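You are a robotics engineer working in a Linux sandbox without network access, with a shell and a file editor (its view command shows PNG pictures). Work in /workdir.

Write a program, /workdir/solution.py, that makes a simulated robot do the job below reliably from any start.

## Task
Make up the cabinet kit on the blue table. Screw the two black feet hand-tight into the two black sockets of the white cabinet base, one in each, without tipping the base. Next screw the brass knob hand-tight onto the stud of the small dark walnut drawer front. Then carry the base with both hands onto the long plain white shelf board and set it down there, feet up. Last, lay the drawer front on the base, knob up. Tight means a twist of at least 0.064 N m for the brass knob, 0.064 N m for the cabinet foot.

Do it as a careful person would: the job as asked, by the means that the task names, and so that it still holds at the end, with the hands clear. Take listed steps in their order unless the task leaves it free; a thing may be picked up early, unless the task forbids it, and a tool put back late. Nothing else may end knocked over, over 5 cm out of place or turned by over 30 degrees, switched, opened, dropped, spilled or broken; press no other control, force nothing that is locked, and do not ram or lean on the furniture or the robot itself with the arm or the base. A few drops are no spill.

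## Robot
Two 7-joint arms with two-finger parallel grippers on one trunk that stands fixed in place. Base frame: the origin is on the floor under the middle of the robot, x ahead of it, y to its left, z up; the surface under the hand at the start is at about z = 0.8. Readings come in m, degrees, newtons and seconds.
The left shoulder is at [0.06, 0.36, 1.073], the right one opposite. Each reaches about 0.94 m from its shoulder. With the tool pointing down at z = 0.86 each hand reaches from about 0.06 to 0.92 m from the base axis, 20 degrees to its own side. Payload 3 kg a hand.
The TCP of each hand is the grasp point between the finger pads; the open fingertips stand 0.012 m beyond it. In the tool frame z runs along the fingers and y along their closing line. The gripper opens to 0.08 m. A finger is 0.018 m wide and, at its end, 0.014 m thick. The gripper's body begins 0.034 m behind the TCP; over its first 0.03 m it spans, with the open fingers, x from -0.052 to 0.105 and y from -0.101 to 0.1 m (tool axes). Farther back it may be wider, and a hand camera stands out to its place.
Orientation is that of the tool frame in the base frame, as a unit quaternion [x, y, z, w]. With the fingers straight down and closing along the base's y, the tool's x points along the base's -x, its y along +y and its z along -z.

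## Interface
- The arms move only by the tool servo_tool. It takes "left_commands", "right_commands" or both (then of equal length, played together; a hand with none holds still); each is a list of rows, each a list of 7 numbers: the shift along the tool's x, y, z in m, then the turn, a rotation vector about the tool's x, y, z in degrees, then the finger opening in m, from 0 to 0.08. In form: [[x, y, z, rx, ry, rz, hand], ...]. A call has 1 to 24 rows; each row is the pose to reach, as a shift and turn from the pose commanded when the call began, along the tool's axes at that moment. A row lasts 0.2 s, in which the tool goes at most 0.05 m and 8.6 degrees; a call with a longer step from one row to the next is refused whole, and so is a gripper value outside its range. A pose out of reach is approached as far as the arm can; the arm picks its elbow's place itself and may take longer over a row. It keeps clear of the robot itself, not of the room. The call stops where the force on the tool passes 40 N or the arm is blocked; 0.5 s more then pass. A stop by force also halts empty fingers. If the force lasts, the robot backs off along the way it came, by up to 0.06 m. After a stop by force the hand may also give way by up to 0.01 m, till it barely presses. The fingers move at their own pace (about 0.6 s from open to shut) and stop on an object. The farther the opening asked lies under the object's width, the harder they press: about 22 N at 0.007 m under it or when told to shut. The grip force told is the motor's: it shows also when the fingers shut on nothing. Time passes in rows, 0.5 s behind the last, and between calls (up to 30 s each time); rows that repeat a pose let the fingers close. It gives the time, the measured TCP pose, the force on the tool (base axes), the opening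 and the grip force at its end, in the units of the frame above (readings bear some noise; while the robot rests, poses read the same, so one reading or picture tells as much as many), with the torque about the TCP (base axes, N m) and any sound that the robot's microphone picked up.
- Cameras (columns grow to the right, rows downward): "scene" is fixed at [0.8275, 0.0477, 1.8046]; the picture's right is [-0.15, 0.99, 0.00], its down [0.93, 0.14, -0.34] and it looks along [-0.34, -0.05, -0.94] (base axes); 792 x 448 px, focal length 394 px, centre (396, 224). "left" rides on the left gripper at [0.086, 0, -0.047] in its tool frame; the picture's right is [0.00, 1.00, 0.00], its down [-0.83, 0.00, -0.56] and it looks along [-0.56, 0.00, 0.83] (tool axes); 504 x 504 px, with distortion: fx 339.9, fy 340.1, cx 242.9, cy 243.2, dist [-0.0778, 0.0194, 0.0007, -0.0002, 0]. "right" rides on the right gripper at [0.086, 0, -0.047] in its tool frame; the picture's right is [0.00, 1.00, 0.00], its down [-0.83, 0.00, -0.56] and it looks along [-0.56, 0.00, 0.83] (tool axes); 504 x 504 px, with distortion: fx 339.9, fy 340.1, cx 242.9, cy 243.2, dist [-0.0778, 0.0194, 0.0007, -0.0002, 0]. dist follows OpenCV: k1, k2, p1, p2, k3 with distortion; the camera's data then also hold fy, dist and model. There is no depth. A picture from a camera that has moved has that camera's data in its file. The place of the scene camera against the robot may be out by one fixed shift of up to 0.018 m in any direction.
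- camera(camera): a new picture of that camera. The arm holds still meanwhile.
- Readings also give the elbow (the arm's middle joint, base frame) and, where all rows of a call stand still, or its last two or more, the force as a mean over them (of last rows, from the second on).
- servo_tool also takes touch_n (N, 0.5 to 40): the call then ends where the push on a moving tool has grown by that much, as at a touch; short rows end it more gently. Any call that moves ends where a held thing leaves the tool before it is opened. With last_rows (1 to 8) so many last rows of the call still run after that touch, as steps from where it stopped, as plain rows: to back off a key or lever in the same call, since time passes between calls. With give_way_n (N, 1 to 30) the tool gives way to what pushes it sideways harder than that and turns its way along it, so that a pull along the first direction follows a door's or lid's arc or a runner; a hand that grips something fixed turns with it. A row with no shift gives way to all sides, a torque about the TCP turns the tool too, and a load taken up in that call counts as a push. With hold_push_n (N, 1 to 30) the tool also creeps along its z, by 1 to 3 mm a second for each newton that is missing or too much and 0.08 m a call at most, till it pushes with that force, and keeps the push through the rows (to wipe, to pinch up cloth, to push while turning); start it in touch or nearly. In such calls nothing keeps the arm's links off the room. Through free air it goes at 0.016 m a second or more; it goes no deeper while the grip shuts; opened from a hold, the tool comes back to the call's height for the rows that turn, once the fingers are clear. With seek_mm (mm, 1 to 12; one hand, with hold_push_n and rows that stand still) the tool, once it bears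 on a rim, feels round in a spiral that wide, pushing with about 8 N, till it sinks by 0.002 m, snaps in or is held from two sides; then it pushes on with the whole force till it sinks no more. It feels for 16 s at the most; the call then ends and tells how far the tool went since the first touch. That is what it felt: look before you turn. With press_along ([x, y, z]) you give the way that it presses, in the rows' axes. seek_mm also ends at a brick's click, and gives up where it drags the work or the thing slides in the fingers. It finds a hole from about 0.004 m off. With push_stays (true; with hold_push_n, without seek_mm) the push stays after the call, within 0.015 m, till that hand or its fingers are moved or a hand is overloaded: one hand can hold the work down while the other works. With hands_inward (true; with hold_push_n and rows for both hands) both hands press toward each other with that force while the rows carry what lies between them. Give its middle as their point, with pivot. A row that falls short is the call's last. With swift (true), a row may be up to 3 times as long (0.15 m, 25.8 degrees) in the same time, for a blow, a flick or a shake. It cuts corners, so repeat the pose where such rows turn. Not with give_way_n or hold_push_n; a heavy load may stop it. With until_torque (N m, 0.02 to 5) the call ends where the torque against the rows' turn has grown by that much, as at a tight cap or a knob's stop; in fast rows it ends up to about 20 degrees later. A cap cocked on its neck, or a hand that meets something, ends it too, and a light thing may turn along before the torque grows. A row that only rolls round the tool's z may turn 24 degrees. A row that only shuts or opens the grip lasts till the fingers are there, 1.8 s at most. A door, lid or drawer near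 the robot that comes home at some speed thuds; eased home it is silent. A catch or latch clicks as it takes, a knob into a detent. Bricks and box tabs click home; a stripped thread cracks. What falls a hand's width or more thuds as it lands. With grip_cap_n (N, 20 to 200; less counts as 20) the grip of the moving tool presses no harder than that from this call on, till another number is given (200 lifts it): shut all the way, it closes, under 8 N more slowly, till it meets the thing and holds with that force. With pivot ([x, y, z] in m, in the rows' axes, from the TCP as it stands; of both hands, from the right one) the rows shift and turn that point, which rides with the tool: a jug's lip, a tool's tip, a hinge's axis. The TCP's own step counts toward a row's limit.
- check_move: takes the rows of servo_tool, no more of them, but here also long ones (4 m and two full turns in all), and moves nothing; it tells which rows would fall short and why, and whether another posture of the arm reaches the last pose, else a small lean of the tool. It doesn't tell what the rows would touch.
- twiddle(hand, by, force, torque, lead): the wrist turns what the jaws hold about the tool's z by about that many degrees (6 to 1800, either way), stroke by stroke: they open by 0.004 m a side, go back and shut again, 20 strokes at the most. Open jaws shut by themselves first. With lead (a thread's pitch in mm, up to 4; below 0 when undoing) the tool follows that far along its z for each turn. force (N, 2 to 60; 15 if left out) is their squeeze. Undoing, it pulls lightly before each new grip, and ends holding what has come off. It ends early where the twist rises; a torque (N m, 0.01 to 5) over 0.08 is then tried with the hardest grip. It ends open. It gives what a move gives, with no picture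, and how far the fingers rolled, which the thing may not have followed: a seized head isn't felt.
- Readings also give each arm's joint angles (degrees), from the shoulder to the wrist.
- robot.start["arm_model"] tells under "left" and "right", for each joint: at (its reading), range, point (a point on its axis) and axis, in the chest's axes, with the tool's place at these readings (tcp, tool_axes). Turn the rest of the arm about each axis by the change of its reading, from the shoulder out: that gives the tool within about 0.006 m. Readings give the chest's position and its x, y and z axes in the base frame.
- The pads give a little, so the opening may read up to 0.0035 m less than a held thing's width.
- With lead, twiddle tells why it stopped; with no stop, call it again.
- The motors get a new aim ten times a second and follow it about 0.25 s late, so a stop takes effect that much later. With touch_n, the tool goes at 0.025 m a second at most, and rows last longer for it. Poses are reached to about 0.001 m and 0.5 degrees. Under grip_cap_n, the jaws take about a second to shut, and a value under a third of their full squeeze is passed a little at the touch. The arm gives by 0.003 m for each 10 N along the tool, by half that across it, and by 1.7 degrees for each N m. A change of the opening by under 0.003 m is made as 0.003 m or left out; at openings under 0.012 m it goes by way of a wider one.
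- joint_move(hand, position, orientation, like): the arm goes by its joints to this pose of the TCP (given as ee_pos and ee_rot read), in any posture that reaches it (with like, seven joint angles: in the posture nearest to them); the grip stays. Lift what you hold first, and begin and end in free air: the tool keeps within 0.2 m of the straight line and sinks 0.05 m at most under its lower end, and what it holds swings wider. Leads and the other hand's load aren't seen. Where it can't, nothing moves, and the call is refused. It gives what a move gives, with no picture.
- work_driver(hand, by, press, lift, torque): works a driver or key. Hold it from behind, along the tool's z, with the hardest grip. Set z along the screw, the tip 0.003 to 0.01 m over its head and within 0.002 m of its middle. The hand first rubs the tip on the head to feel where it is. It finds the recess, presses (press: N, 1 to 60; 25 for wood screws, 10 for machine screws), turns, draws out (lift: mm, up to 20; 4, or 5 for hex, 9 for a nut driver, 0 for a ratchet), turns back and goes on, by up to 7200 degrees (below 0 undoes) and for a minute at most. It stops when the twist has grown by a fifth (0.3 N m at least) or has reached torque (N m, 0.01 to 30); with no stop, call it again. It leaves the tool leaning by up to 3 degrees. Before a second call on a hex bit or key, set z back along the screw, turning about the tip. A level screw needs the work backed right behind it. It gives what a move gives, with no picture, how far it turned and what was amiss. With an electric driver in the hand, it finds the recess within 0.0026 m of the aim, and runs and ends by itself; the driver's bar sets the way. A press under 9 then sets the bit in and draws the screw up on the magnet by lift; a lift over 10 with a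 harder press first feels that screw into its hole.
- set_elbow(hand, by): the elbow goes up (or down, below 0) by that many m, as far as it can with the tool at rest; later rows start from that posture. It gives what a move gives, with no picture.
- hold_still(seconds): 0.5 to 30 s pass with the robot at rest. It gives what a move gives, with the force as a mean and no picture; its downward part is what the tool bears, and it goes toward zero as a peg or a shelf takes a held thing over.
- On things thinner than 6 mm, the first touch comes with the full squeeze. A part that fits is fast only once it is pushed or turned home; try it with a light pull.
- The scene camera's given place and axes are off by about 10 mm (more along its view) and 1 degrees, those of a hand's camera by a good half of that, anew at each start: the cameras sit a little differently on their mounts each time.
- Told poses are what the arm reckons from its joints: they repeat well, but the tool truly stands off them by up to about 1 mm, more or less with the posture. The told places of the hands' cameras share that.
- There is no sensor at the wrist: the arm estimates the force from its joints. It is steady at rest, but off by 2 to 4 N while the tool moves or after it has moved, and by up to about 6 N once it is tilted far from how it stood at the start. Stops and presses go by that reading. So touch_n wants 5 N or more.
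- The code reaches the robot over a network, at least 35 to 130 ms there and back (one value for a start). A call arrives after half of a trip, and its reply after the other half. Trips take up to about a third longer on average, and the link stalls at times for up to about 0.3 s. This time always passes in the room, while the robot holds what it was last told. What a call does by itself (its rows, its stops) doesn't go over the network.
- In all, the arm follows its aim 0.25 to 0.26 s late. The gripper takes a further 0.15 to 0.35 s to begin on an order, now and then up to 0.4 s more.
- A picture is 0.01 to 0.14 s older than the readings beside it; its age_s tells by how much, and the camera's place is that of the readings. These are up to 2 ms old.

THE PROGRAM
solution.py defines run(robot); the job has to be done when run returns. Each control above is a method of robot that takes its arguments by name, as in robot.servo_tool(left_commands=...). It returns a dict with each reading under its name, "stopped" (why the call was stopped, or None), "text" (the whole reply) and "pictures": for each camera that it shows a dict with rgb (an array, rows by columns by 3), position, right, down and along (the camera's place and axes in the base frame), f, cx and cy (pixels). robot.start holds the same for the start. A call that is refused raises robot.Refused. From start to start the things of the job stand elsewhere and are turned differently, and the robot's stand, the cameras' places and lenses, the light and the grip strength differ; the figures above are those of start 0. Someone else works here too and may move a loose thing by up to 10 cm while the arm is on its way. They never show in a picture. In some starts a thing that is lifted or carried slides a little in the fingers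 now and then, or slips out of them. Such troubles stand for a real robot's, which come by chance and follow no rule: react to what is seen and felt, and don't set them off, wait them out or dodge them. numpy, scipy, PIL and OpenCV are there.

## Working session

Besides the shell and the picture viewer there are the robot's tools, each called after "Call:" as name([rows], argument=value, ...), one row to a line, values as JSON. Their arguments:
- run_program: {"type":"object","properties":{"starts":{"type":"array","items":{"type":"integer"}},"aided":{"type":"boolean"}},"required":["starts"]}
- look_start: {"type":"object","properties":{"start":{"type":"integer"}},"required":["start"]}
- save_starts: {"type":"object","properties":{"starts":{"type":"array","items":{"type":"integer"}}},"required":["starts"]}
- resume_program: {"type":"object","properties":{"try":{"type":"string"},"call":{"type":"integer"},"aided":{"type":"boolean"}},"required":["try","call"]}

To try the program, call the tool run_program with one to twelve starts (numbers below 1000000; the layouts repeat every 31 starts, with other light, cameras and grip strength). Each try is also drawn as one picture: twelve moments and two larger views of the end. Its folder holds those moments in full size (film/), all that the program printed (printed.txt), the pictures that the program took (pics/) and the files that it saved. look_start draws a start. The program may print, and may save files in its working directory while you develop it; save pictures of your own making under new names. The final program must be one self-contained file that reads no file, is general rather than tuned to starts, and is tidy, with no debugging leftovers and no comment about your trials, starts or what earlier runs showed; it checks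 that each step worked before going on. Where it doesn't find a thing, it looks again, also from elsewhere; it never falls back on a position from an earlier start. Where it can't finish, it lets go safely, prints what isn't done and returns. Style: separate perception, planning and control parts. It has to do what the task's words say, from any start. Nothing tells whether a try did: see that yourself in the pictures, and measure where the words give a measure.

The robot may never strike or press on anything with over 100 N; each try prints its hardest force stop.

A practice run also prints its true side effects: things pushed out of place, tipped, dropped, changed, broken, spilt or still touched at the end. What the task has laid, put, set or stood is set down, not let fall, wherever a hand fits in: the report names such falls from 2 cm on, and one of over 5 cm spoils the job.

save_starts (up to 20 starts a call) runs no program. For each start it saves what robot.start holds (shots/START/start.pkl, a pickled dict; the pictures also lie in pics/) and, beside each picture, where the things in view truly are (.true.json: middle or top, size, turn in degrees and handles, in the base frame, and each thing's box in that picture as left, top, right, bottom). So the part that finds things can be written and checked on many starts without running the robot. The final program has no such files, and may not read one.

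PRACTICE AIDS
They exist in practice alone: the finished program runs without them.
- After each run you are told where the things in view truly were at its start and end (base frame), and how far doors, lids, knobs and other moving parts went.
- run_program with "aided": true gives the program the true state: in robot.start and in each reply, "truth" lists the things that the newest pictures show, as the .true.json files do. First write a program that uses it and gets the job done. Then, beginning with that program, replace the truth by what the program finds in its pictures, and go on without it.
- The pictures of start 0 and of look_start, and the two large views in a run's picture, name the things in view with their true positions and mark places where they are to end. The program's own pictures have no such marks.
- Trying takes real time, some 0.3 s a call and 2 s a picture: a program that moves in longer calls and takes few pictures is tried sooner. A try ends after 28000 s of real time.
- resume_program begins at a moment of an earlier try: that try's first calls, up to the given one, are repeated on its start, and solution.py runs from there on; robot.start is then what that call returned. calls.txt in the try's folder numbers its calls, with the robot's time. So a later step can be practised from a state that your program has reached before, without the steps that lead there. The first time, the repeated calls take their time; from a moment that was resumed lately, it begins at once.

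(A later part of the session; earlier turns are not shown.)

```bash
cd /workdir && cat src/b_perception.py
```

```text
# =============================================================================
# Perception
# =============================================================================

# How far a fit may stray from its guess: x, y, z in m, then turns about them in degrees.
FIXED = (1e-6, 1e-6, 1e-6, 1e-4, 1e-4, 1e-4)
TURNING = (1e-6, 1e-6, 1e-6, 0.3, 0.3, 0.3)
STANDING = (0.05, 0.05, 1e-5, 1e-3, 1e-3, 1e-3)
UPRIGHT = (0.05, 0.05, 0.02, 1e-3, 1e-3, 1e-3)
FLAT = (0.05, 0.05, 1e-5, 1e-3, 1e-3, 20)
LEVEL = (0.05, 0.05, 0.001, 1e-3, 1e-3, 20)
SWINGING = (0.05, 0.05, 1e-5, 30, 30, 1e-3)
FREE = (0.05, 0.05, 0.02, 30, 30, 30)

COARSE = (24, 16, 12, 8, 5, 3, 2.5, 2.5)      # edge search ranges of a fit's rounds, px
FINE = (10, 6, 4, 2.5, 2.5, 2.5)

CELL = 0.004                                   # of the maps of the table
MAP_X, MAP_Y = np.arange(0.10, 1.08, CELL), np.arange(-0.62, 0.62, CELL)
MAP_XY = np.stack(np.meshgrid(MAP_X, MAP_Y, indexing="ij"), axis=-1)
CLUTTER_HEIGHT = 0.055                         # taken for all that is neither table nor kit


def map_index(points):
    points = np.asarray(points)
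    return tuple(np.clip(np.rint((points[..., k] - axis[0]) / CELL).astype(int), 0, len(axis) - 1)
                 for k, axis in enumerate((MAP_X, MAP_Y)))


def fill(image, points, value):
    """Paint the convex hull of (column, row) points."""
    fine = np.rint(np.clip(points, -1e4, 1e4) * 16).astype(np.int32, order="C")
    cv2.fillConvexPoly(image, cv2.convexHull(fine), value, shift=4)


def fill_map(image, points, value):
    fill(image, (points[:, 1::-1] - [MAP_Y[0], MAP_X[0]]) / CELL, value)


def grown(image, radius):
    size = 2 * round(radius) + 1
    return cv2.dilate(image, cv2.getStructuringElement(cv2.MORPH_ELLIPSE, (size, size)))


def opened(image, size):
    return cv2.morphologyEx(image.astype(np.uint8), cv2.MORPH_OPEN, np.ones((size, size), np.uint8))


def sample(image, pixels):
    return ndimage.map_coordinates(image, [pixels[..., 1], pixels[..., 0]], order=1)


class Camera:
    """What has been learnt of a hand camera: its colour cast, and how it is off its told place."""

    TABLE_HUE = np.array([0.87, 1.0, 1.15])
    WHITE = 180.0

    def __init__(self):
        self.gains = None
        self.mount = Pose(np.zeros(3))      # in the tool frame
        self.placed = self.aimed = False    # whether the mount's shift and its turn are known

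    def balance(self, rgb):
        """The first picture sets the gains: its bluish part is table, its bright part shelf."""
        if self.gains is None:
            pixels = cv2.blur(rgb, (7, 7))[::3, ::3].reshape(-1, 3)
            pixels = pixels[pixels[:, 1] > 60]
            warmth = np.log((pixels[:, 0] + 1) / (pixels[:, 2] + 1))
            table = np.median(pixels[np.abs(warmth - np.percentile(warmth, 15)) < 0.08], axis=0)
            level = self.WHITE / np.percentile(pixels[:, 1], 93)
            self.gains = (level * self.TABLE_HUE * table[1] / table).astype(np.float32)
        return rgb * self.gains


class View:
    """A hand camera's picture, undistorted and sorted into the colours of the kit."""

    def __init__(self, picture, camera, tool, opening):
        self.camera, self.tool = camera, tool
        axes = np.array([picture["right"], picture["down"], picture["along"]]).T
        told = Pose(np.array(picture["position"]), Rotation.from_matrix(axes).as_matrix())
        self.told = tool.inverse() @ told
        self.f, self.centre = picture["f"], np.array([picture["cx"], picture["cy"]])
        pinhole = np.array([[self.f, 0, picture["cx"]], [0, self.f, picture["cy"]], [0, 0, 1]])
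        lens = pinhole.copy()
        lens[1, 1] = picture.get("fy", self.f)
        rgb = cv2.undistort(np.asarray(picture["rgb"], np.float32), lens,
                            np.array(picture.get("dist", np.zeros(5)), float), None, pinhole)
        self.rgb = camera.balance(rgb)
        self.clear = np.zeros(rgb.shape[:2], np.float32)
        self.clear[3:-3, 3:-3] = 1
        self._sort_colours()
        if not camera.placed:
            place_camera(self, opening)
        self._hide_fingers(opening)

    @property
    def pose(self):
        return self.tool @ self.camera.mount @ self.told

    def _sort_colours(self):
        """masks tell where each colour is; contrasts fall sharply at that colour's outline."""
        red, green, blue = cv2.split(cv2.GaussianBlur(self.rgb, (0, 0), 0.8) + 6)
        warmth, yellow = np.log(red / blue), np.log(green / np.sqrt(red * blue))
        brass = (warmth > 0.3) & (yellow > 0.07)
        table = (warmth < -0.14) & (green > 42) & (np.abs(yellow) < 0.08)
        walnut = (warmth > 0.1) & (yellow < 0.05) & (green < 140) & (red > 1.08 * green)
        grey = ~(brass | table | walnut) & (warmth < 0.25)
        masks = dict(brass=brass, table=table, walnut=walnut,
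                     black=grey & (green < 115), white=grey & (green > 100))
        self.masks = {name: mask.astype(np.float32) for name, mask in masks.items()}
        self.contrasts = dict(white=red, black=-70 * np.log(blue + 4), brass=2 * (green - blue),
                              walnut=2 * (red - blue) - 0.3 * blue)

    def _hide_fingers(self, opening):
        margin = 0.001 if self.camera.placed else 0.01
        sections = [(0.012, -0.001, 0.014), (-0.005, -0.001, 0.016), (-0.04, 0.006, 0.03)]
        for side, stretch in product((-1, 1), (sections[:2], sections[1:])):
            corners = [(x * (0.009 + margin), side * (opening / 2 + y), z + margin)
                       for z, inner, outer in stretch
                       for y in (inner - margin, outer + margin) for x in (-1, 1)]
            fill(self.clear, self.project(self.tool.apply(corners)), 0)
        body = list(product((-0.02, 0.02), (-0.1, 0.1), (-0.033 + margin, -0.06)))
        fill(self.clear, self.project(self.tool.apply(body)), 0)

    def silhouette(self, shape, pose):
        image = np.zeros(self.clear.shape, np.uint8)
        for piece in shape:
            fill(image, self.project(pose.apply(piece.vertices)), 1)
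        return image

    def without(self, things):
        """This view with the places of some (shape, pose) pairs left out."""
        view = copy(self)
        for shape, pose in things:
            view.clear = view.clear * (1 - grown(self.silhouette(shape, pose), 4))
        return view

    def without_colour(self, colour):
        view = copy(self)
        view.clear = self.clear * (1 - grown(opened(self.masks[colour], 7), 5))
        return view

    def project(self, points):
        local = self.pose.inverse().apply(points)
        return self.centre + self.f * local[..., :2] / np.maximum(local[..., 2:], 1e-4)

    def on_level(self, pixel, z):
        """The point at height z that a pixel shows."""
        pose = self.pose
        ray = pose.R @ np.append((np.asarray(pixel) - self.centre) / self.f, 1)
        return pose.p + ray * (z - pose.p[2]) / ray[2]

    def pixels_per_metre(self, point):
        return self.f / max(self.pose.inverse().apply(point)[2], 1e-3)


def outline(view, shape, pose):
    """Yield for each piece its colour, its visible outline points and their normals in the picture."""
    eye = pose.inverse().apply(view.pose.p)
    for piece in shape:
        rays = piece.points - eye
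        chosen = np.flatnonzero(np.sum(rays * piece.face_a, 1) * np.sum(rays * piece.face_b, 1) < 0)
        for other in shape:
            if other is not piece and len(chosen):
                until = np.inf if other.colour == piece.colour else 0.999
                chosen = chosen[~other.crossed_by(eye, rays[chosen], until)]
        outward = np.cross(piece.tangents[chosen], rays[chosen])
        outward *= np.sign(np.sum(outward * (piece.face_a + piece.face_b)[chosen], 1))[:, None]
        normals = (outward @ pose.R.T @ view.pose.R)[:, :2]
        normals /= np.linalg.norm(normals, axis=1, keepdims=True) + 1e-12
        points = pose.apply(piece.points[chosen])
        seen = sample(view.clear, view.project(points)) > 0.99
        if seen.any():
            yield piece.colour, points[seen], normals[seen]


def edge_offsets(view, colour, points, normals, span):
    """How many px outward of each outline point the colour's edge lies; NaN where there is none."""
    steps = np.arange(-span - 2, span + 2.01, 0.5)
    pixels = view.project(points)[:, None] + steps[:, None] * normals[:, None]
    contrast, mask = sample(view.contrasts[colour], pixels), sample(view.masks[colour], pixels)
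    fall = contrast[:, 2:-4] - contrast[:, 4:-2]
    before, here, after = fall[:, :-2], fall[:, 1:-1], fall[:, 2:]
    steps = steps[4:-4]
    merit = (here * (here >= before) * (here > after) * mask[:, :-8] * (1 - 0.7 * mask[:, 8:])
             * sample(view.clear, pixels[:, 8:]) * (1 - 0.5 * np.abs(steps) / span))
    best = np.arange(len(points)), merit.argmax(axis=1)
    bend = np.maximum(2 * here[best] - before[best] - after[best], 1e-6)
    offsets = steps[best[1]] + 0.25 * (after[best] - before[best]) / bend
    return np.where(merit[best] > 2.5, offsets, np.nan)


def edge_equations(views, shape, pose, span):
    """The edge offsets of all views, and how they change with the pose and with the camera's mount."""
    offsets, slopes = [np.zeros(0)], [np.zeros((0, 12))]
    for view in views:
        camera = view.pose
        for colour, points, normals in outline(view, shape, pose):
            local = camera.inverse().apply(points)
            depth = local[:, 2:]
            inward = -np.sum(normals * local[:, :2], 1, keepdims=True) / depth
            by_local = view.f / depth * np.hstack([normals, inward])
            by_world = by_local @ camera.R.T
            offsets.append(edge_offsets(view, colour, points, normals, span))
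            by_turn, by_swing = (np.radians(np.cross(points - centre, by_world))
                                 for centre in (pose.p, view.tool.p))
            slopes.append(np.hstack([by_world, by_turn,
                                     -by_world @ view.tool.R, -by_swing @ view.tool.R]))
    return np.concatenate(offsets), np.vstack(slopes)


def difference(pose, origin):
    return np.concatenate([pose.p - origin.p, turn_vector(pose.R @ origin.R.T)])


def stepped(pose, step):
    return Pose(pose.p + step[:3], turn(step[3:]) @ pose.R)


def fit(views, shape, guess, play, spans=COARSE, mount_play=()):
    """Move a shape till its outline lies on the pictures' edges; with mount_play, the camera too.

    Returns the pose and the share of the outline that the pictures bear out.
    """
    pose, camera = guess, views[0].camera
    mount_guess, play = camera.mount, np.array(play + mount_play)
    for span in spans:
        offsets, slopes = edge_equations(views, shape, pose, span)
        found = np.isfinite(offsets)
        if found.sum() < 10:
            return pose, 0.0
        offsets, slopes = offsets[found], slopes[found, :len(play)] * play
        strayed = np.append(difference(pose, guess), difference(camera.mount, mount_guess))[:len(play)]
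        step = np.zeros(len(play))
        for scale in (span, span / 2, span / 4, span / 4):
            weighted = slopes.T / (1 + ((offsets - slopes @ step) / scale) ** 2)
            step = np.linalg.solve(weighted @ slopes + np.eye(len(play)),
                                   weighted @ offsets - strayed / play)
        step *= play
        pose = stepped(pose, step[:6])
        if mount_play:
            camera.mount = stepped(camera.mount, step[6:])
    offsets, _ = edge_equations(views, shape, pose, spans[-1])
    return pose, float(np.sum(np.abs(offsets) < 0.7 * spans[-1]) / max(len(offsets), 20))


def place_camera(view, opening):
    """Find the shift of a camera's mount from where its picture shows the finger pads."""
    pads, camera = pad_shape(opening), view.camera
    _, points, normals = zip(*outline(view, pads, view.tool))
    points, normals = np.vstack(points)[::3], np.vstack(normals)[::3]
    shifts = np.mgrid[-0.025:0.025:0.0012, -0.018:0.018:0.0012, -0.03:0.03:0.0012].reshape(3, -1).T
    pixels = view.project(points - (shifts @ view.tool.R.T)[:, None])
    darkness = cv2.GaussianBlur(view.contrasts["black"], (0, 0), 2)
    fall = sample(darkness, pixels - 4 * normals) - sample(darkness, pixels + 4 * normals)
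    merit = np.clip(fall, -40, 40) * sample(view.masks["black"], pixels - 4 * normals)
    camera.mount = Pose(shifts[merit.sum(axis=1).argmax()])
    _, score = fit([view], pads, view.tool, FIXED, FINE, (0.01, 0.01, 0.01, 0.3, 0.02, 0.3))
    camera.placed = score > 0.55
    if not camera.placed:
        camera.mount = Pose(np.zeros(3))


def aim_cameras(views):
    """Find the turn of each camera's mount from how the bare base looks from different sides."""
    for camera in {view.camera for view in views if view.camera.placed and not view.camera.aimed}:
        mount = camera.mount
        own = [view for view in views if view.camera is camera]
        guess = next(match_board(views, BASE.bare, TABLE_Z))
        camera.aimed = fit(own, BASE.bare, guess, FLAT, COARSE, TURNING)[1] > 0.6
        if not camera.aimed:
            camera.mount = mount


def best_fit(views, shape, guesses, play):
    return max((fit(views, shape, guess, play) for guess in guesses), key=lambda found: found[1])


def find_again(views, name, shape, guesses, play=LEVEL):
    """The exact pose of a thing that should be near one of the guesses; unless FREE, at their height."""
    pose, score = best_fit(views, shape, guesses, play)
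    if score < 0.4 or (play is not FREE and abs(pose.p[2] - guesses[0].p[2]) > 0.008):
        raise Setback(f"the {name} is not where it was")
    return pose if play is FREE else pose.at(guesses[0].p[2])


@dataclass
class Scene:
    """Where the things were last seen, and which seats have their part screwed in."""
    poses: dict = field(default_factory=dict)
    fitted: dict = field(default_factory=lambda: {board: [] for board in BOARDS})
    loose: dict = field(default_factory=lambda: {FOOT: [], KNOB: []})
    clutter: np.ndarray = field(default_factory=lambda: np.zeros(MAP_XY.shape[:2], np.uint8))

    def shape(self, board):
        return sum((board.fittings[seat] for seat in self.fitted[board]), board.bare)

    def free_seats(self, board):
        return [seat for seat in range(len(board.seats)) if seat not in self.fitted[board]]

    def seat(self, board, seat):
        return self.poses[board] @ Pose(board.seats[seat])

    def things(self, *but):
        """The (shape, pose) pairs of the kit, but for those with the poses given."""
        things = [(self.shape(board), pose) for board, pose in self.poses.items()]
        things += [(part.shape, pose) for part, poses in self.loose.items() for pose in poses]
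        return [(shape, pose) for shape, pose in things if pose not in but]

    def relief(self, *but, under=np.inf):
        """A map of heights. With under, only what begins below that height counts."""
        heights = (TABLE_Z + CLUTTER_HEIGHT * self.clutter).astype(np.float32)
        solids = [pose.apply(piece.vertices) for shape, pose in self.things(*but) for piece in shape]
        for solid in sorted(solids, key=lambda points: points[:, 2].max()):
            if solid[:, 2].min() < under:
                fill_map(heights, solid, float(solid[:, 2].max()))
        return heights

    def support(self, points, boards=BOARDS):
        """The height of the table, or of the board that lies there."""
        heights = np.full(np.shape(points)[:-1], TABLE_Z)
        for board in boards:
            pose = self.poses[board]
            over = board.inset(pose, points) > 0
            heights = np.maximum(heights, over * (pose.p[2] + board.size[2]))
        return heights

    def lies_on(self, board, lower):
        pose, under = self.poses.get(board), self.poses.get(lower)
        return (pose is not None and pose.tilt < 3 and abs(pose.p[2] - under.p[2] - lower.size[2]) < 0.006
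                and lower.inset(under, board.rim(pose)).min() > -0.004)


def colour_map(views, colour, z):
    """For each cell at height z: in how many views it has that colour, and in how many it is seen."""
    points = np.dstack([MAP_XY, np.full(MAP_XY.shape[:2], z)])
    votes = seen = 0
    for view in views:
        pixels = view.project(points)
        votes = votes + sample(view.masks[colour] * view.clear, pixels)
        seen = seen + sample(view.clear, pixels)
    return votes, seen


def table_top(views):
    """The cells within the outline of the blue table."""
    top = opened(colour_map(views, "table", TABLE_Z)[0] > 0.5, 9)
    if top.any():
        fill(top, np.argwhere(top)[:, ::-1], 1)
    return grown(top, 0.03 / CELL) > 0


def match_board(views, shape, z):
    """Yield the level poses at which a shape's plan matches the maps of its colours, the best first."""
    on_table, yaws = table_top(views), np.arange(0, 360, 4)
    half = int(apart(vertices_of(shape), ORIGIN.p).max() / CELL) + 6
    merits = np.zeros((len(yaws), *on_table.shape), np.float32)
    for piece in shape:
        votes, seen = colour_map(views, piece.colour, z + piece.vertices[:, 2].max())
        evidence = np.where(on_table, (2 * votes - seen) / np.maximum(seen, 1), -1)
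        for yaw, merit in zip(yaws, merits):
            inside = np.zeros((2 * half + 1, 2 * half + 1), np.float32)
            fill(inside, (piece.vertices @ turn(UP * yaw).T)[:, 1::-1] / CELL + half, 1)
            around = grown(inside, 4) - inside
            merit += cv2.filter2D(evidence, -1, inside / inside.sum() - 0.5 * around / around.sum())
    for _ in range(3):
        k, *cell = np.unravel_index(merits.argmax(), merits.shape)
        yield level_pose(MAP_XY[tuple(cell)], z, yaws[k])
        alike = np.abs(wrap(yaws - yaws[k], 180)) < 20
        merits[alike[:, None, None] & (apart(MAP_XY, MAP_XY[tuple(cell)]) < 0.04)] = -np.inf


def find_board(views, scene, board):
    """A board on the table or on the boards found before it, level or not; None if it isn't seen.

    Where both ways round look alike, it is taken to lie the way that it last did.
    """
    lower, shape, last = BOARDS[:BOARDS.index(board)], scene.shape(board), scene.poses.get(board)
    landmarks = shape if board is BASE else board.bare
    if board is not FRONT:
        views = [view.without_colour("walnut") for view in views]
    guesses = list(match_board(views, landmarks, TABLE_Z))
    z = float(scene.support(guesses[0].p, lower))
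    if z > TABLE_Z:
        guesses = list(match_board(views, landmarks, z))
    pose, score = best_fit(views, shape, [level_pose(guess.p, scene.support(guess.p, lower), guess.yaw)
                                          for guess in guesses + [last] if guess], FLAT)
    if last:
        other = fit(views, shape, pose.turned(UP * 180, pose.p), FLAT)
        pose, score = max((pose, score), other, key=lambda found: found[1] + 0.08 * (
            abs(wrap(found[0].yaw - last.yaw)) < 90))
    if scene.support(board.rim(pose), lower).max() > TABLE_Z or score < 0.7:
        askew, askew_score = fit(views, shape, pose, FREE)
        if askew_score > score + 0.1 and (askew.tilt > 2.5 or abs(askew.p[2] - pose.p[2]) > 0.007):
            pose, score = askew, askew_score
    return pose if score > 0.58 else None


def resting_poses(part, point, z):
    """A part standing, then lying in all directions, with its middle over a point."""
    vertices, poses = vertices_of(part.shape), []
    for lean in [np.zeros(3)] + [part.lying_tilt * direction(way) for way in range(0, 360, 15)]:
        rotation = turn(lean)
        origin = point - rotation[:, 2] * 0.75 * part.head
        poses.append(Pose(at_height(origin, z - (vertices @ rotation[2]).min()), rotation))
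    return poses


def overlap(silhouette, region, clear):
    return np.sum(silhouette * region * clear) / max(np.sum(np.maximum(silhouette, region) * clear), 1)


def likeness(views, part, pose):
    """How well the part's colour fills its silhouette and no more, over the views that show it."""
    shares = []
    for view in views:
        silhouette = view.silhouette(part.shape, pose)
        if sample(view.clear, view.project(pose.apply(vertices_of(part.shape)))).mean() > 0.7:
            around = grown(silhouette, 0.25 * part.width * view.pixels_per_metre(pose.p))
            shares.append(overlap(silhouette, view.masks[part.colour] * around, view.clear))
    return sum(shares) / (len(shares) + 0.2)


def part_blobs(view, scene, part):
    """Yield the patches of a picture that have the part's colour and size, each with its place."""
    mask = opened(view.masks[part.colour] * view.clear, 5)
    count, labels, stats, centroids = cv2.connectedComponentsWithStats(mask)
    for label in range(1, count):
        point = view.on_level(centroids[label], TABLE_Z + part.width / 2)
        size = np.sqrt(stats[label, cv2.CC_STAT_AREA]) / view.pixels_per_metre(point)
        on_map = MAP_X[0] < point[0] < MAP_X[-1] and MAP_Y[0] < point[1] < MAP_Y[-1]
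        if on_map and 0.55 < size / part.width < 2.0:
            yield labels == label, centroids[label], float(scene.support(point))


def guess_part(view, part, blob, centroid, z):
    """The standing pose and the best lying pose that would explain a patch."""
    poses = []
    for pose in resting_poses(part, np.zeros(3), z):
        middle = pose.apply(UP * 0.75 * part.head)
        poses.append(pose.shifted(view.on_level(centroid, middle[2]) - middle))
    return poses[0], max(poses[1:], key=lambda pose: overlap(
        view.silhouette(part.shape, pose), blob, view.clear))


def find_parts(views, scene, part, count):
    """Up to count loose parts, standing or lying."""
    alike = [([piece for piece in scene.shape(board) if piece.colour == part.colour], pose)
             for board, pose in scene.poses.items()]
    views, candidates = [view.without(alike) for view in views], []
    for view in views:
        for blob in part_blobs(view, scene, part):
            for guess, play in zip(guess_part(view, part, *blob), (UPRIGHT, FREE)):
                pose, _ = fit(views, part.shape, guess, play, COARSE[1:])
                if abs(pose.apply(vertices_of(part.shape))[:, 2].min() - blob[2]) < 0.022:
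                    candidates.append((likeness(views, part, pose) + 0.03 * (play is UPRIGHT), pose))
    found = []
    for merit, pose in sorted(candidates, key=lambda candidate: -candidate[0]):
        distinct = all(apart(part.head_of(pose), part.head_of(other)) > 0.7 * part.width
                       for other in found)
        if merit > 0.62 and distinct:
            found.append(pose if pose.tilt > 12 else settled(scene, pose))
    return found[:count]


def settled(scene, pose):
    """A standing part, put exactly on what it stands on."""
    z = float(scene.support(pose.p))
    return level_pose(pose.p, z if pose.p[2] < z + 0.007 else pose.p[2])


def find_clutter(views, scene):
    """The cells that no view shows as bare table, and that are no part of the kit."""
    kit = grown((Scene(scene.poses, scene.fitted, scene.loose).relief() > TABLE_Z + 0.001)
                .astype(np.uint8), 3)
    votes, _ = colour_map(views, "table", TABLE_Z)
    _, seen = colour_map([view.without(scene.things()) for view in views], "table", TABLE_Z)
    shaded = (seen < 0.5) & (grown(kit, 0.05 / CELL) > 0)
    return opened((votes < 0.5) & (kit == 0) & ~shaded, 4)


def read_scene(views, scene):
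    """Bring the scene up to date from views of the whole table; returns what wasn't found."""
    if not scene.fitted[BASE]:
        aim_cameras(views)
    for board in BOARDS:
        pose = find_board(views, scene, board)
        if pose is None:
            return [board]
        scene.poses[board] = pose
    missing = []
    for board in (BASE, FRONT):
        count = len(scene.free_seats(board))
        scene.loose[board.part] = find_parts(views, scene, board.part, count) if count else []
        if len(scene.loose[board.part]) < count:
            missing.append(board.part)
    scene.clutter = find_clutter(views, scene)
    return missing


def find_stud(view, front):
    """The root of the stud, from its bright end; failing that, the middle of the drawer front."""
    tip = front.apply(STUD + UP * STUD_LENGTH)
    scale, expected = view.pixels_per_metre(tip), view.project(tip)
    rows, columns = np.indices(view.clear.shape)
    near = np.hypot(columns - expected[0], rows - expected[1]) < 0.004 * scale
    near &= view.clear > 0
    shine = cv2.GaussianBlur(view.rgb[..., 2], (0, 0), 1)[near]
    if len(shine) == 0 or shine.max() < np.median(shine) + 25:
        return front.apply(STUD)
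    weights = np.maximum(shine - (shine.max() + np.median(shine)) / 2, 0)
    pixel = [np.average(axis[near], weights=weights) for axis in (columns, rows)]
    return view.on_level(pixel, tip[2]) - UP * STUD_LENGTH


def turned_with(scene, board, seat, least, most):
    """Guesses for a board that has turned clockwise about a seat, by an angle in this range."""
    return [scene.poses[board].turned(-UP * angle, scene.seat(board, seat).p)
            for angle in np.arange(least, most + 1, 3.5)]


def find_seat(view, scene, board, seat):
    """The exact place of a seat, from close by."""
    pose = scene.poses[board] = find_again([view], board.name, scene.shape(board), [scene.poses[board]])
    if board is FRONT:
        return find_stud(view, pose)
    return find_again([view], "socket", SOCKET_SHAPES[seat], [pose], STANDING).apply(SOCKETS[seat])


def find_held(view, part, assumed):
    """A part's pose in the tool frame; it may have slid between the pads, or swung about them."""
    guesses = [view.tool @ assumed.turned((0, swing, 0), np.zeros(3)) for swing in (0, -12, 12, -25, 25)]
    pose = find_again([view], part.name, part.shape, guesses, FREE)
    if abs(pose.p[2] - guesses[0].p[2]) < 0.003:
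        pose, _ = fit([view], part.shape, pose.at(guesses[0].p[2]), SWINGING, FINE)
    return view.tool.inverse() @ pose
```

```bash
cd /workdir && cat src/c_planning.py
```

```text
# =============================================================================
# Planning
# =============================================================================

OPEN = 0.08
DOWN = np.diag([-1.0, 1.0, -1.0])
SIDE = {"left": 1, "right": -1}
SHOULDERS = {hand: np.array([0.06, 0.36 * SIDE[hand], 1.073]) for hand in HANDS}
ROLL_LOW, ROLL_HIGH = -142, 150     # the used range of the wrist, about its middle
FINGERTIP = 0.012                   # beyond the tool point
CARRY_GAP = 0.011                   # under whatever is carried

SPAN = 45                           # boards are moved by at most so many cells each way
SHIFTS = np.dstack([*np.mgrid[-SPAN:SPAN + 1, -SPAN:SPAN + 1], np.zeros([2 * SPAN + 1] * 2)]) * CELL


# --- The arm and the hand ----------------------------------------------------

def tool_pose(point, yaw, lean=(0, 0, 0)):
    """The fingers point down but for the lean; at yaw 0 the camera looks ahead."""
    return Pose(np.array(point, float), turn(lean) @ turn(UP * yaw) @ DOWN)


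def wrist_of(points, axis):
    return np.asarray(points) - 0.207 * axis


def middle_yaw(hand, point):
    """The yaw at which the last joint is in the middle of its range."""
    return heading(point - SHOULDERS[hand]) - 45 * SIDE[hand]


def roll_of(hand, tool):
    yaw = heading(-turn(-lean_of(-tool.axis)) @ tool.R[:, 0])
    return wrap(yaw - middle_yaw(hand, wrist_of(tool.p, tool.axis)))


def state_of(hand, tool, joint_roll=0.0):
    """Place, yaw and lean in one row; the yaw on the winding nearest to the last joint's roll."""
    roll = joint_roll + wrap(roll_of(hand, tool) - joint_roll)
    yaw = middle_yaw(hand, wrist_of(tool.p, tool.axis)) + roll
    return np.hstack([tool.p, yaw, lean_of(-tool.axis)])


def pose_of(state):
    return tool_pose(state[:3], state[3], state[4:])


def states_between(first, last, shift, angle):
    """Even steps of at most this shift and angle, without the first state."""
    change = last - first
    steps = max(np.linalg.norm(change[:3]) / shift,
                (abs(change[3]) + np.linalg.norm(change[4:])) / angle)
    return np.linspace(first, last, int(steps) + 2)[1:]


def spare_reach(hand, points, axis=-UP):
    """How far tool points lie inside the arm's reach, between folded and stretched."""
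    wrist = wrist_of(points, axis) - SHOULDERS[hand]
    along = np.sum(wrist * axis, axis=-1)
    across = np.sqrt(np.sum(wrist ** 2, axis=-1) - along ** 2)
    span = np.hypot(across - 0.088, along)
    return np.minimum(0.705 - span, span - 0.24)


def reaches(hand, tool):
    return spare_reach(hand, tool.p, tool.axis) > 0 and ROLL_LOW < roll_of(hand, tool) < ROLL_HIGH


def fingertips(opening):
    ys = [side * (opening / 2 + y) for side in (-1, 1) for y in (0, 0.014)]
    return np.array(list(product((-0.009, 0.009), ys, [FINGERTIP])))


def hand_points(opening):
    """Points on the underside of the hand, in the tool frame."""
    fingers = product((-0.011, 0.011), (-opening / 2 - 0.026, opening / 2 + 0.026), [-0.025])
    body = product((-0.028, 0.028), np.linspace(-0.102, 0.102, 13), (-0.034, -0.1))
    camera = product(np.linspace(0.04, 0.105, 5), (-0.016, 0.016), [-0.03])
    box = product([-0.052], (-0.016, 0.016), (-0.04, -0.08))
    return np.array([*fingertips(opening), *fingers, *body, *camera, *box])


def clears(heights, points):
    return bool(np.all(points[:, 2] > heights[map_index(points)]))


class Surroundings:
    """A map of heights with its things widened by a few margins."""

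    def __init__(self, heights):
        self.widened = [grown(heights, cells) for cells in (1, 3, 5)]

    def freedom(self, points):
        """How many of the margins the points keep: 0 if they would touch something."""
        return sum(clears(heights, points) for heights in self.widened)


def shortfall(value, wanted):
    return np.maximum(wanted - value, 0)


def cheapest(options):
    """The plan of the (cost, plan) pair that costs least; None if there is none."""
    return min(options, key=lambda option: option[0], default=(None, None))[1]


# --- Looking -----------------------------------------------------------------

def stations(places):
    """Pairs of tool poses, from the left hand's (x, y, z, yaw, pitch) and its mirror image."""
    return [{hand: tool_pose((x, side * y - 0.02, z), side * yaw, pitch * direction(side * yaw + 90))
             for hand, side in SIDE.items()} for x, y, z, yaw, pitch in places]


SURVEY = stations([(0.5, 0.22, 1.22, 0, 34), (0.67, 0.22, 1.16, 0, 18), (0.68, 0.26, 1.15, -90, 20)])
SECOND_SURVEY = stations([(0.74, 0.2, 1.08, -50, 5), (0.62, 0.4, 1.15, 10, 10),
                          (0.48, 0.22, 1.12, -100, 10)])
PARKED, = stations([(0.5, 0.42, 1.08, 0, 0)])
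PADS_IN_VIEW = 0.045    # the opening at which a camera best sees its own finger pads


# --- Taking, carrying and setting down with one hand --------------------------

APPROACH = 0.055        # the hand stops this far short of a grasp, to look


def head_grasps(hand, part, pose):
    """Tool poses that hold a part's head along its axis, those with the longest stroke first."""
    head = part.head_of(pose)
    return [tool_pose(head, middle_yaw(hand, head) + roll, lean_of(pose.axis))
            for roll in range(ROLL_HIGH - 5, ROLL_LOW, -10)]


def grasp_freedom(around, hand, part, grasp):
    if not (reaches(hand, grasp) and reaches(hand, grasp.shifted(-APPROACH * grasp.axis))):
        return 0
    return around.freedom(grasp.apply(hand_points(part.opening)))


def plan_grasp(scene, part, pose):
    """How the part's own hand takes it from straight above; None if it can't."""
    if pose.tilt > 1:
        return None
    around = Surroundings(scene.relief(pose))
    options = [(-grasp_freedom(around, part.hand, part, grasp), grasp)
               for grasp in head_grasps(part.hand, part, pose)]
    return cheapest(option for option in options if option[0] < 0)


def plan_pairing(scene, board):
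    """Which loose part goes on which seat next: (seat, the part's pose, whether it stands there)."""
    part, options = board.part, []
    for seat, pose in product(scene.free_seats(board), scene.loose[part]):
        place = scene.seat(board, seat).p
        on_seat = apart(place, pose.p) < 0.006 and pose.tilt < 1
        cost = (-10 * on_seat + (plan_grasp(scene, part, pose) is None)
                - spare_reach(part.hand, place) - spare_reach(part.hand, pose.p))
        options.append((cost, (seat, pose, on_seat)))
    return cheapest(options)


def upright(held, point, yaw):
    """The tool pose that holds a part on a point, upright as far as a picture can tell."""
    lean = lean_of(tool_pose(point, yaw).R @ held.axis)
    tool = tool_pose(point, yaw, -lean * (np.linalg.norm(lean) > 1.2))
    return tool.shifted(-tool.R @ held.p)


def leaning_grasps(part, pose):
    """Tool poses that close across a level diameter of the head, leaning about that diameter."""
    yaws = range(0, 360, 20) if pose.tilt < 1 else heading(pose.axis) + np.array([0, 180])
    for yaw, lean in product(yaws, range(-50, 51, 5)):
        grasp = tool_pose(part.head_of(pose), yaw, lean * direction(yaw + 90))
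        floor = pose.apply(vertices_of(part.shape))[:, 2].min() + 0.004
        yield grasp.shifted(UP * shortfall(grasp.apply(fingertips(0))[:, 2].min(), floor))


def free_spots(scene, part, pose):
    """Places on the bare table where a part is easily taken again, the best first."""
    spots = MAP_XY[::6, ::6].reshape(-1, 2)
    spots = np.column_stack([spots, np.full(len(spots), TABLE_Z)])
    room = room_map(scene.relief(pose))[map_index(spots)]
    reach = spare_reach(part.hand, spots + UP * part.head)
    cost = apart(spots, pose.p) + 3 * shortfall(room, 0.09) + 3 * shortfall(reach, 0.07)
    return [spots[k] for k in np.argsort(cost) if room[k] > 0.04 and reach[k] > 0.03][:12]


def plan_standing_up(scene, part, pose):
    """How to stand a part that lies or is out of reach on a free spot: (hand, grasp, release)."""
    around, options = Surroundings(scene.relief(pose)), []
    left_over = lean_of(pose.axis) * min(part.righting / max(pose.tilt, 1e-6), 1)
    righted = turn(left_over - lean_of(pose.axis)) @ pose.R
    lift = -(vertices_of(part.shape) @ righted[2]).min()
    grasps = [(hand, grasp, freedom) for hand, grasp in product(HANDS, leaning_grasps(part, pose))
              if (freedom := grasp_freedom(around, hand, part, grasp))]
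    for spot in free_spots(scene, part, pose):
        for (hand, grasp, freedom), spin in product(grasps, range(-180, 180, 20)):
            release = Pose(spot + UP * lift, turn(UP * spin) @ righted) @ pose.inverse() @ grasp
            leans = [180 - grasp.tilt, 180 - release.tilt]
            if leans[1] < 60 and (later := grasp_freedom(around, hand, part, release)):
                rolls = np.array([roll_of(hand, grasp), roll_of(hand, release)])
                cost = (max(leans) - 8 * (freedom + later) + 0.08 * np.ptp(rolls)
                        + shortfall(115, np.abs(rolls)).sum() + 10 * (hand != part.hand))
                options.append((cost, (hand, grasp, release)))
        if options:
            return cheapest(options)
    return None


def plan_route(heights, hand, start, goal, load, facing=0.0):
    """Tool poses from over start to over goal that keep a load just clear of all that it passes.

    load holds the points of the hand and of what it carries, in the tool frame. The route is
    straight or bends once, on a circle round the goal; one of the bends tried lies toward facing.
    """
    heights, options = grown(heights, 2), []
    first, last = state_of(hand, start), state_of(hand, goal)
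    bends = [np.hstack([goal.p + radius * direction(facing + angle), end[3:]]) for radius, angle, end
             in product((0.08, 0.15, 0.22, 0.3), range(0, 360, 20), (first, last))]
    for bend in [(first + last) / 2] + bends:
        states = np.vstack([first, states_between(first, bend, 0.014, 7),
                            states_between(bend, last, 0.014, 7)])
        rotations = turn(states[:, 4:]) @ turn(states[:, 3:4] * UP) @ DOWN
        points = states[:, None, :3] + load @ rotations.transpose(0, 2, 1)
        states[:, 2] += (heights[map_index(points)] - points[..., 2]).max(axis=1) + CARRY_GAP
        states[:, 2] = ndimage.maximum_filter1d(states[:, 2], 5)
        reach = spare_reach(hand, states[:, :3], rotations[:, :, 2])
        cost = states[:, 2].max() + 0.0004 * len(states) + shortfall(reach, 0).sum()
        options.append((cost, states))
    return [pose_of(state) for state in cheapest(options)]


def load_of(shape, held, opening):
    """Points on the undersides of the hand and of what it holds, in the tool frame."""
    undersides = [piece.points[::3] * [1, 1, 0] + UP * piece.vertices[:, 2].min() for piece in shape]
    return np.vstack([hand_points(opening), held.apply(np.vstack(undersides))])


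def plan_laying(scene):
    """How to lay the drawer front between the feet, across their line: (hand, grasp, release)."""
    front, base = scene.poses[FRONT], scene.poses[BASE]
    around, options = Surroundings(scene.relief(front)), []
    knob = scene.seat(FRONT, 0)
    grasps = [(hand, grasp) for hand in HANDS for grasp in head_grasps(hand, KNOB, knob)]
    for (hand, grasp), across in product(grasps, (-90, 90)):
        release = base @ Pose(UP * BASE_SIZE[2], turn(UP * across)) @ front.inverse() @ grasp
        freedom = grasp_freedom(around, hand, KNOB, grasp)
        if freedom and reaches(hand, release):
            past_feet = abs(abs(wrap(release.yaw - base.yaw, 180)) - 40)
            rolling = abs(roll_of(hand, release) - roll_of(hand, grasp))
            cramped = shortfall(spare_reach(hand, release.p), 0.04)
            if past_feet < 12:
                options.append((past_feet - 8 * freedom + 0.03 * rolling + 300 * cramped,
                                (hand, grasp, release)))
    return cheapest(options)


# --- Carrying the base with both hands ----------------------------------------

CORNER_ANGLE = 55       # between the base's length and the way that a hand faces its corner
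CORNER_HEIGHT = 0.017   # of the tool points over the base's underside
CORNER_PLAY = 0.008     # between fingers and base while the hands come down
DIAGONALS = (1, -1)


def corner_grips(base, diagonal, play=CORNER_PLAY):
    """The tool poses in which the open fingers straddle two opposite corners of the base."""
    outward = direction(CORNER_ANGLE)
    corner = BASE_SIZE / 2 - OPEN / 2 * outward[[1, 0, 2]] + 0.009 * outward + play
    corner = at_height(corner, CORNER_HEIGHT) * [1, diagonal, 1]
    grip = tool_pose(corner, 180 + diagonal * CORNER_ANGLE)
    grips = [base @ grip, base @ grip.turned(UP * 180, np.zeros(3))]
    return dict(zip(HANDS, sorted(grips, key=lambda tool: -tool.p[1])))


CORNER_SPAN = apart(*[tool.p for tool in corner_grips(ORIGIN, 1, 0).values()])


def plan_shelf_place(shelf, diagonal):
    """Where on the shelf both arms can best put the base: (spare reach, level pose)."""
    options = []
    lengthwise = level_pose(shelf.p, shelf.p[2] + SHELF_SIZE[2], shelf.yaw)
    for along, across, spin in product(np.arange(-0.1, 0.101, 0.01), np.arange(-0.04, 0.041, 0.01),
                                       (-8, 0, 8)):
        place = lengthwise @ Pose(np.array([along, across, 0]), turn(UP * spin))
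        if SHELF.inset(shelf, BASE.rim(place)).min() > 0.009:
            reach = min(spare_reach(hand, tool.p) for hand, tool in corner_grips(place, diagonal).items())
            cost = 8 * shortfall(reach, 0.04) + abs(along) + 3 * abs(across) + 0.01 * abs(spin)
            options.append((cost, (reach, place)))
    return cheapest(options)


def corner_slack(room, base, diagonal, shifts):
    """How much reach and finger room a corner grip has to spare, with the base shifted."""
    slacks = []
    for hand, tool in corner_grips(base, diagonal).items():
        tips = tool.apply(fingertips(OPEN)) + shifts[..., None, :]
        slacks += [spare_reach(hand, tool.p + shifts), 2 * (room[map_index(tips)].min(axis=-1) - CELL)]
    return np.min(slacks, axis=0)


def plan_carry(scene):
    """Which corners to take the base by, and where to put it: (diagonal, pose)."""
    base, options = scene.poses[BASE], []
    room = room_around(scene, BASE)
    for diagonal in DIAGONALS:
        reach, place = plan_shelf_place(scene.poses[SHELF], diagonal)
        slack = corner_slack(room, base, diagonal, np.zeros(3))
        cost = 20 * shortfall(min(slack, reach), 0) + shortfall(slack, 0.02) + shortfall(reach, 0.04)
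        options.append((cost + 0.05 * apart(place.p, scene.poses[SHELF].p), (diagonal, place)))
    return cheapest(options)


def poses_between(first, last, shift, angle):
    change = difference(last, first)
    count = int(max(np.linalg.norm(change[:3]) / shift, np.linalg.norm(change[3:]) / angle)) + 1
    return [stepped(first, change * (k + 1) / count) for k in range(count)]


def plan_flight(scene, place):
    """The poses of the base in short stages: up, across just clear of all that it passes, and down."""
    base = scene.poses[BASE]
    place = level_pose(place.p, place.p[2], base.yaw + wrap(place.yaw - base.yaw, 180))
    heights = grown(scene.relief(base), 4)
    passed = max(heights[map_index(BASE.rim(pose))].max() for pose in poses_between(base, place, 0.01, 3))
    lifted = level_pose(base.p, min(passed, TABLE_Z + CLUTTER_HEIGHT) + 0.02, base.yaw)
    stages = [base, lifted, place.at(lifted.p[2]), place.shifted(-0.001 * UP)]
    return sum((poses_between(first, last, shift, 6)
                for first, last, shift in zip(stages, stages[1:], (0.02, 0.05, 0.012))), [base])


# --- Bringing a board to where it can be worked on -----------------------------

WANTED_SLACK = 0.03


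def room_map(heights, floor=TABLE_Z):
    """Each cell's distance from what stands higher than the floor; negative inside it."""
    taken = heights > floor + 0.005
    return CELL * (ndimage.distance_transform_edt(~taken) - ndimage.distance_transform_edt(taken))


def room_around(scene, board):
    """The room map for a board; loose parts that rest on it go with it."""
    pose = scene.poses[board]
    riders = [loose for poses in scene.loose.values() for loose in poses
              if board.inset(pose, loose.p) > 0]
    return room_map(scene.relief(pose, *riders, under=pose.p[2] + 0.04), pose.p[2])


def room_by_shift(room, points):
    """The least room at a set of points, for each of the SHIFTS."""
    padded, size = np.pad(room, SPAN), 2 * SPAN + 1
    return np.min([padded[i:i + size, j:j + size] for i, j in zip(*map_index(points))], axis=0)


def slack_by_shift(scene, board, pose, room):
    """For each of the SHIFTS, the margin by which the work still due on a board can be done there."""
    slacks = []
    if scene.free_seats(board):
        part = board.part
        heads = [pose.apply(board.seats[seat] + UP * part.head) + SHIFTS
                 for seat in scene.free_seats(board)]
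        slacks.append(np.max([spare_reach(part.hand, head) for head in heads], axis=0) - 0.012)
        if board is FRONT:
            slacks += [apart(heads[0], foot) - 0.148 for foot in scene.poses[BASE].apply(SOCKETS)]
    if board is BASE and scene.fitted[BASE]:
        slacks.append(np.max([corner_slack(room, pose, diagonal, SHIFTS) for diagonal in DIAGONALS
                              if abs(wrap(pose.yaw - scene.poses[SHELF].yaw, 180)) < 45]
                             + [np.full(SHIFTS.shape[:2], -0.1)], axis=0))
    return np.min(slacks, axis=0)


def is_workable(scene, board):
    return slack_by_shift(scene, board, scene.poses[board], room_around(scene, board))[SPAN, SPAN] > 0


def end_cost(scene, board, pose, room):
    slack = slack_by_shift(scene, board, pose, room)
    return (2000 * shortfall(slack, 0.008) + 200 * shortfall(slack, WANTED_SLACK)
            + 100 * shortfall(room_by_shift(room, board.rim(pose)), 0.035))


def plan_drag(scene, board):
    """The straight shift that best brings a board to where it is workable: (cost, shift)."""
    pose, room = scene.poses[board], room_around(scene, board)
    rim_room = room_by_shift(room, board.rim(pose))
    cost = end_cost(scene, board, pose, room) + 20 * np.linalg.norm(SHIFTS, axis=-1)
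    for share in np.linspace(0.05, 1, 20):
        on_the_way = sample(rim_room, SPAN + share * SHIFTS[..., 1::-1] / CELL)
        cost += (shortfall(on_the_way, min(rim_room[SPAN, SPAN], 0.016)) / 0.008) ** 2
    return cost.min(), SHIFTS.reshape(-1, 3)[cost.argmin()]


def plan_press(scene, board, shift):
    """How shut fingertips bear on a board to drag it by a shift: (hand, tool pose)."""
    pose, options = scene.poses[board], []
    around, way = Surroundings(scene.relief()), direction(heading(shift))
    middle = pose.apply(UP * board.size[2])
    spots = [middle + ahead * way for ahead in (0.025, 0.05, 0.08)]
    for hand, spot, lean, roll in product(HANDS, spots, (12, 20, 28, 36), (0, 90, -90)):
        outward = heading(spot - SHOULDERS[hand])
        tool = tool_pose(np.zeros(3), outward + roll, lean * direction(outward - 90))
        tips = tool.apply(fingertips(0))
        tool = tool.shifted(spot - tips[tips[:, 2] < tips[:, 2].min() + 1e-4].mean(axis=0))
        points = tool.apply(hand_points(0)) + UP * 0.002
        freedom = around.freedom(points)
        if (freedom and board.inset(pose, spot) > 0.015
                and reaches(hand, tool) and reaches(hand, tool.shifted(shift))):
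            cramped = shortfall(spare_reach(hand, tool.p, tool.axis), 0.03)
            options.append((lean - 5 * freedom + 500 * cramped + 0.1 * abs(roll), (hand, tool)))
    return cheapest(options)


def plan_swing(scene, seat):
    """How to swing the base to where it is workable by a fitted foot: (cost, poses of the base).

    Every step turns the base clockwise and shifts it by one cell at most, so that the twist on
    the foot always tightens it.
    """
    start, room = scene.poses[BASE], room_around(scene, BASE)
    costs = np.full(SHIFTS.shape[:2], 1e9)
    costs[SPAN, SPAN] = 0
    moves = np.array(list(product((0, -1, 1), repeat=2)))
    layers, options = [], []
    for angle in range(3, 200, 3):
        pose = start.turned(-UP * angle, start.p)
        arrivals = np.array([np.roll(costs, move, (0, 1)) + 0.03 * np.abs(move).sum() for move in moves])
        reach = spare_reach(FOOT.hand, pose.apply(SOCKETS[seat] + UP * FOOT.head) + SHIFTS)
        costs = (arrivals.min(axis=0) + 0.05 + (shortfall(reach, 0.01) / 0.004) ** 2
                 + (shortfall(room_by_shift(room, BASE.rim(pose)), 0.02) / 0.012) ** 2)
        costs[[0, -1]] = costs[:, [0, -1]] = 1e9
        layers.append((pose, arrivals.argmin(axis=0)))
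        askew = abs(wrap(pose.yaw - scene.poses[SHELF].yaw, 180))
        if askew < 38:
            total = costs + end_cost(scene, BASE, pose, room) + 0.04 * askew
            options.append((total.min(), len(layers), np.unravel_index(total.argmin(), total.shape)))
    cost, count, cell = min(options)
    poses = []
    for pose, came_by in reversed(layers[:count]):
        poses.insert(0, pose.shifted(SHIFTS[cell]))
        cell = tuple(cell - moves[came_by[cell]])
    return cost, poses
```

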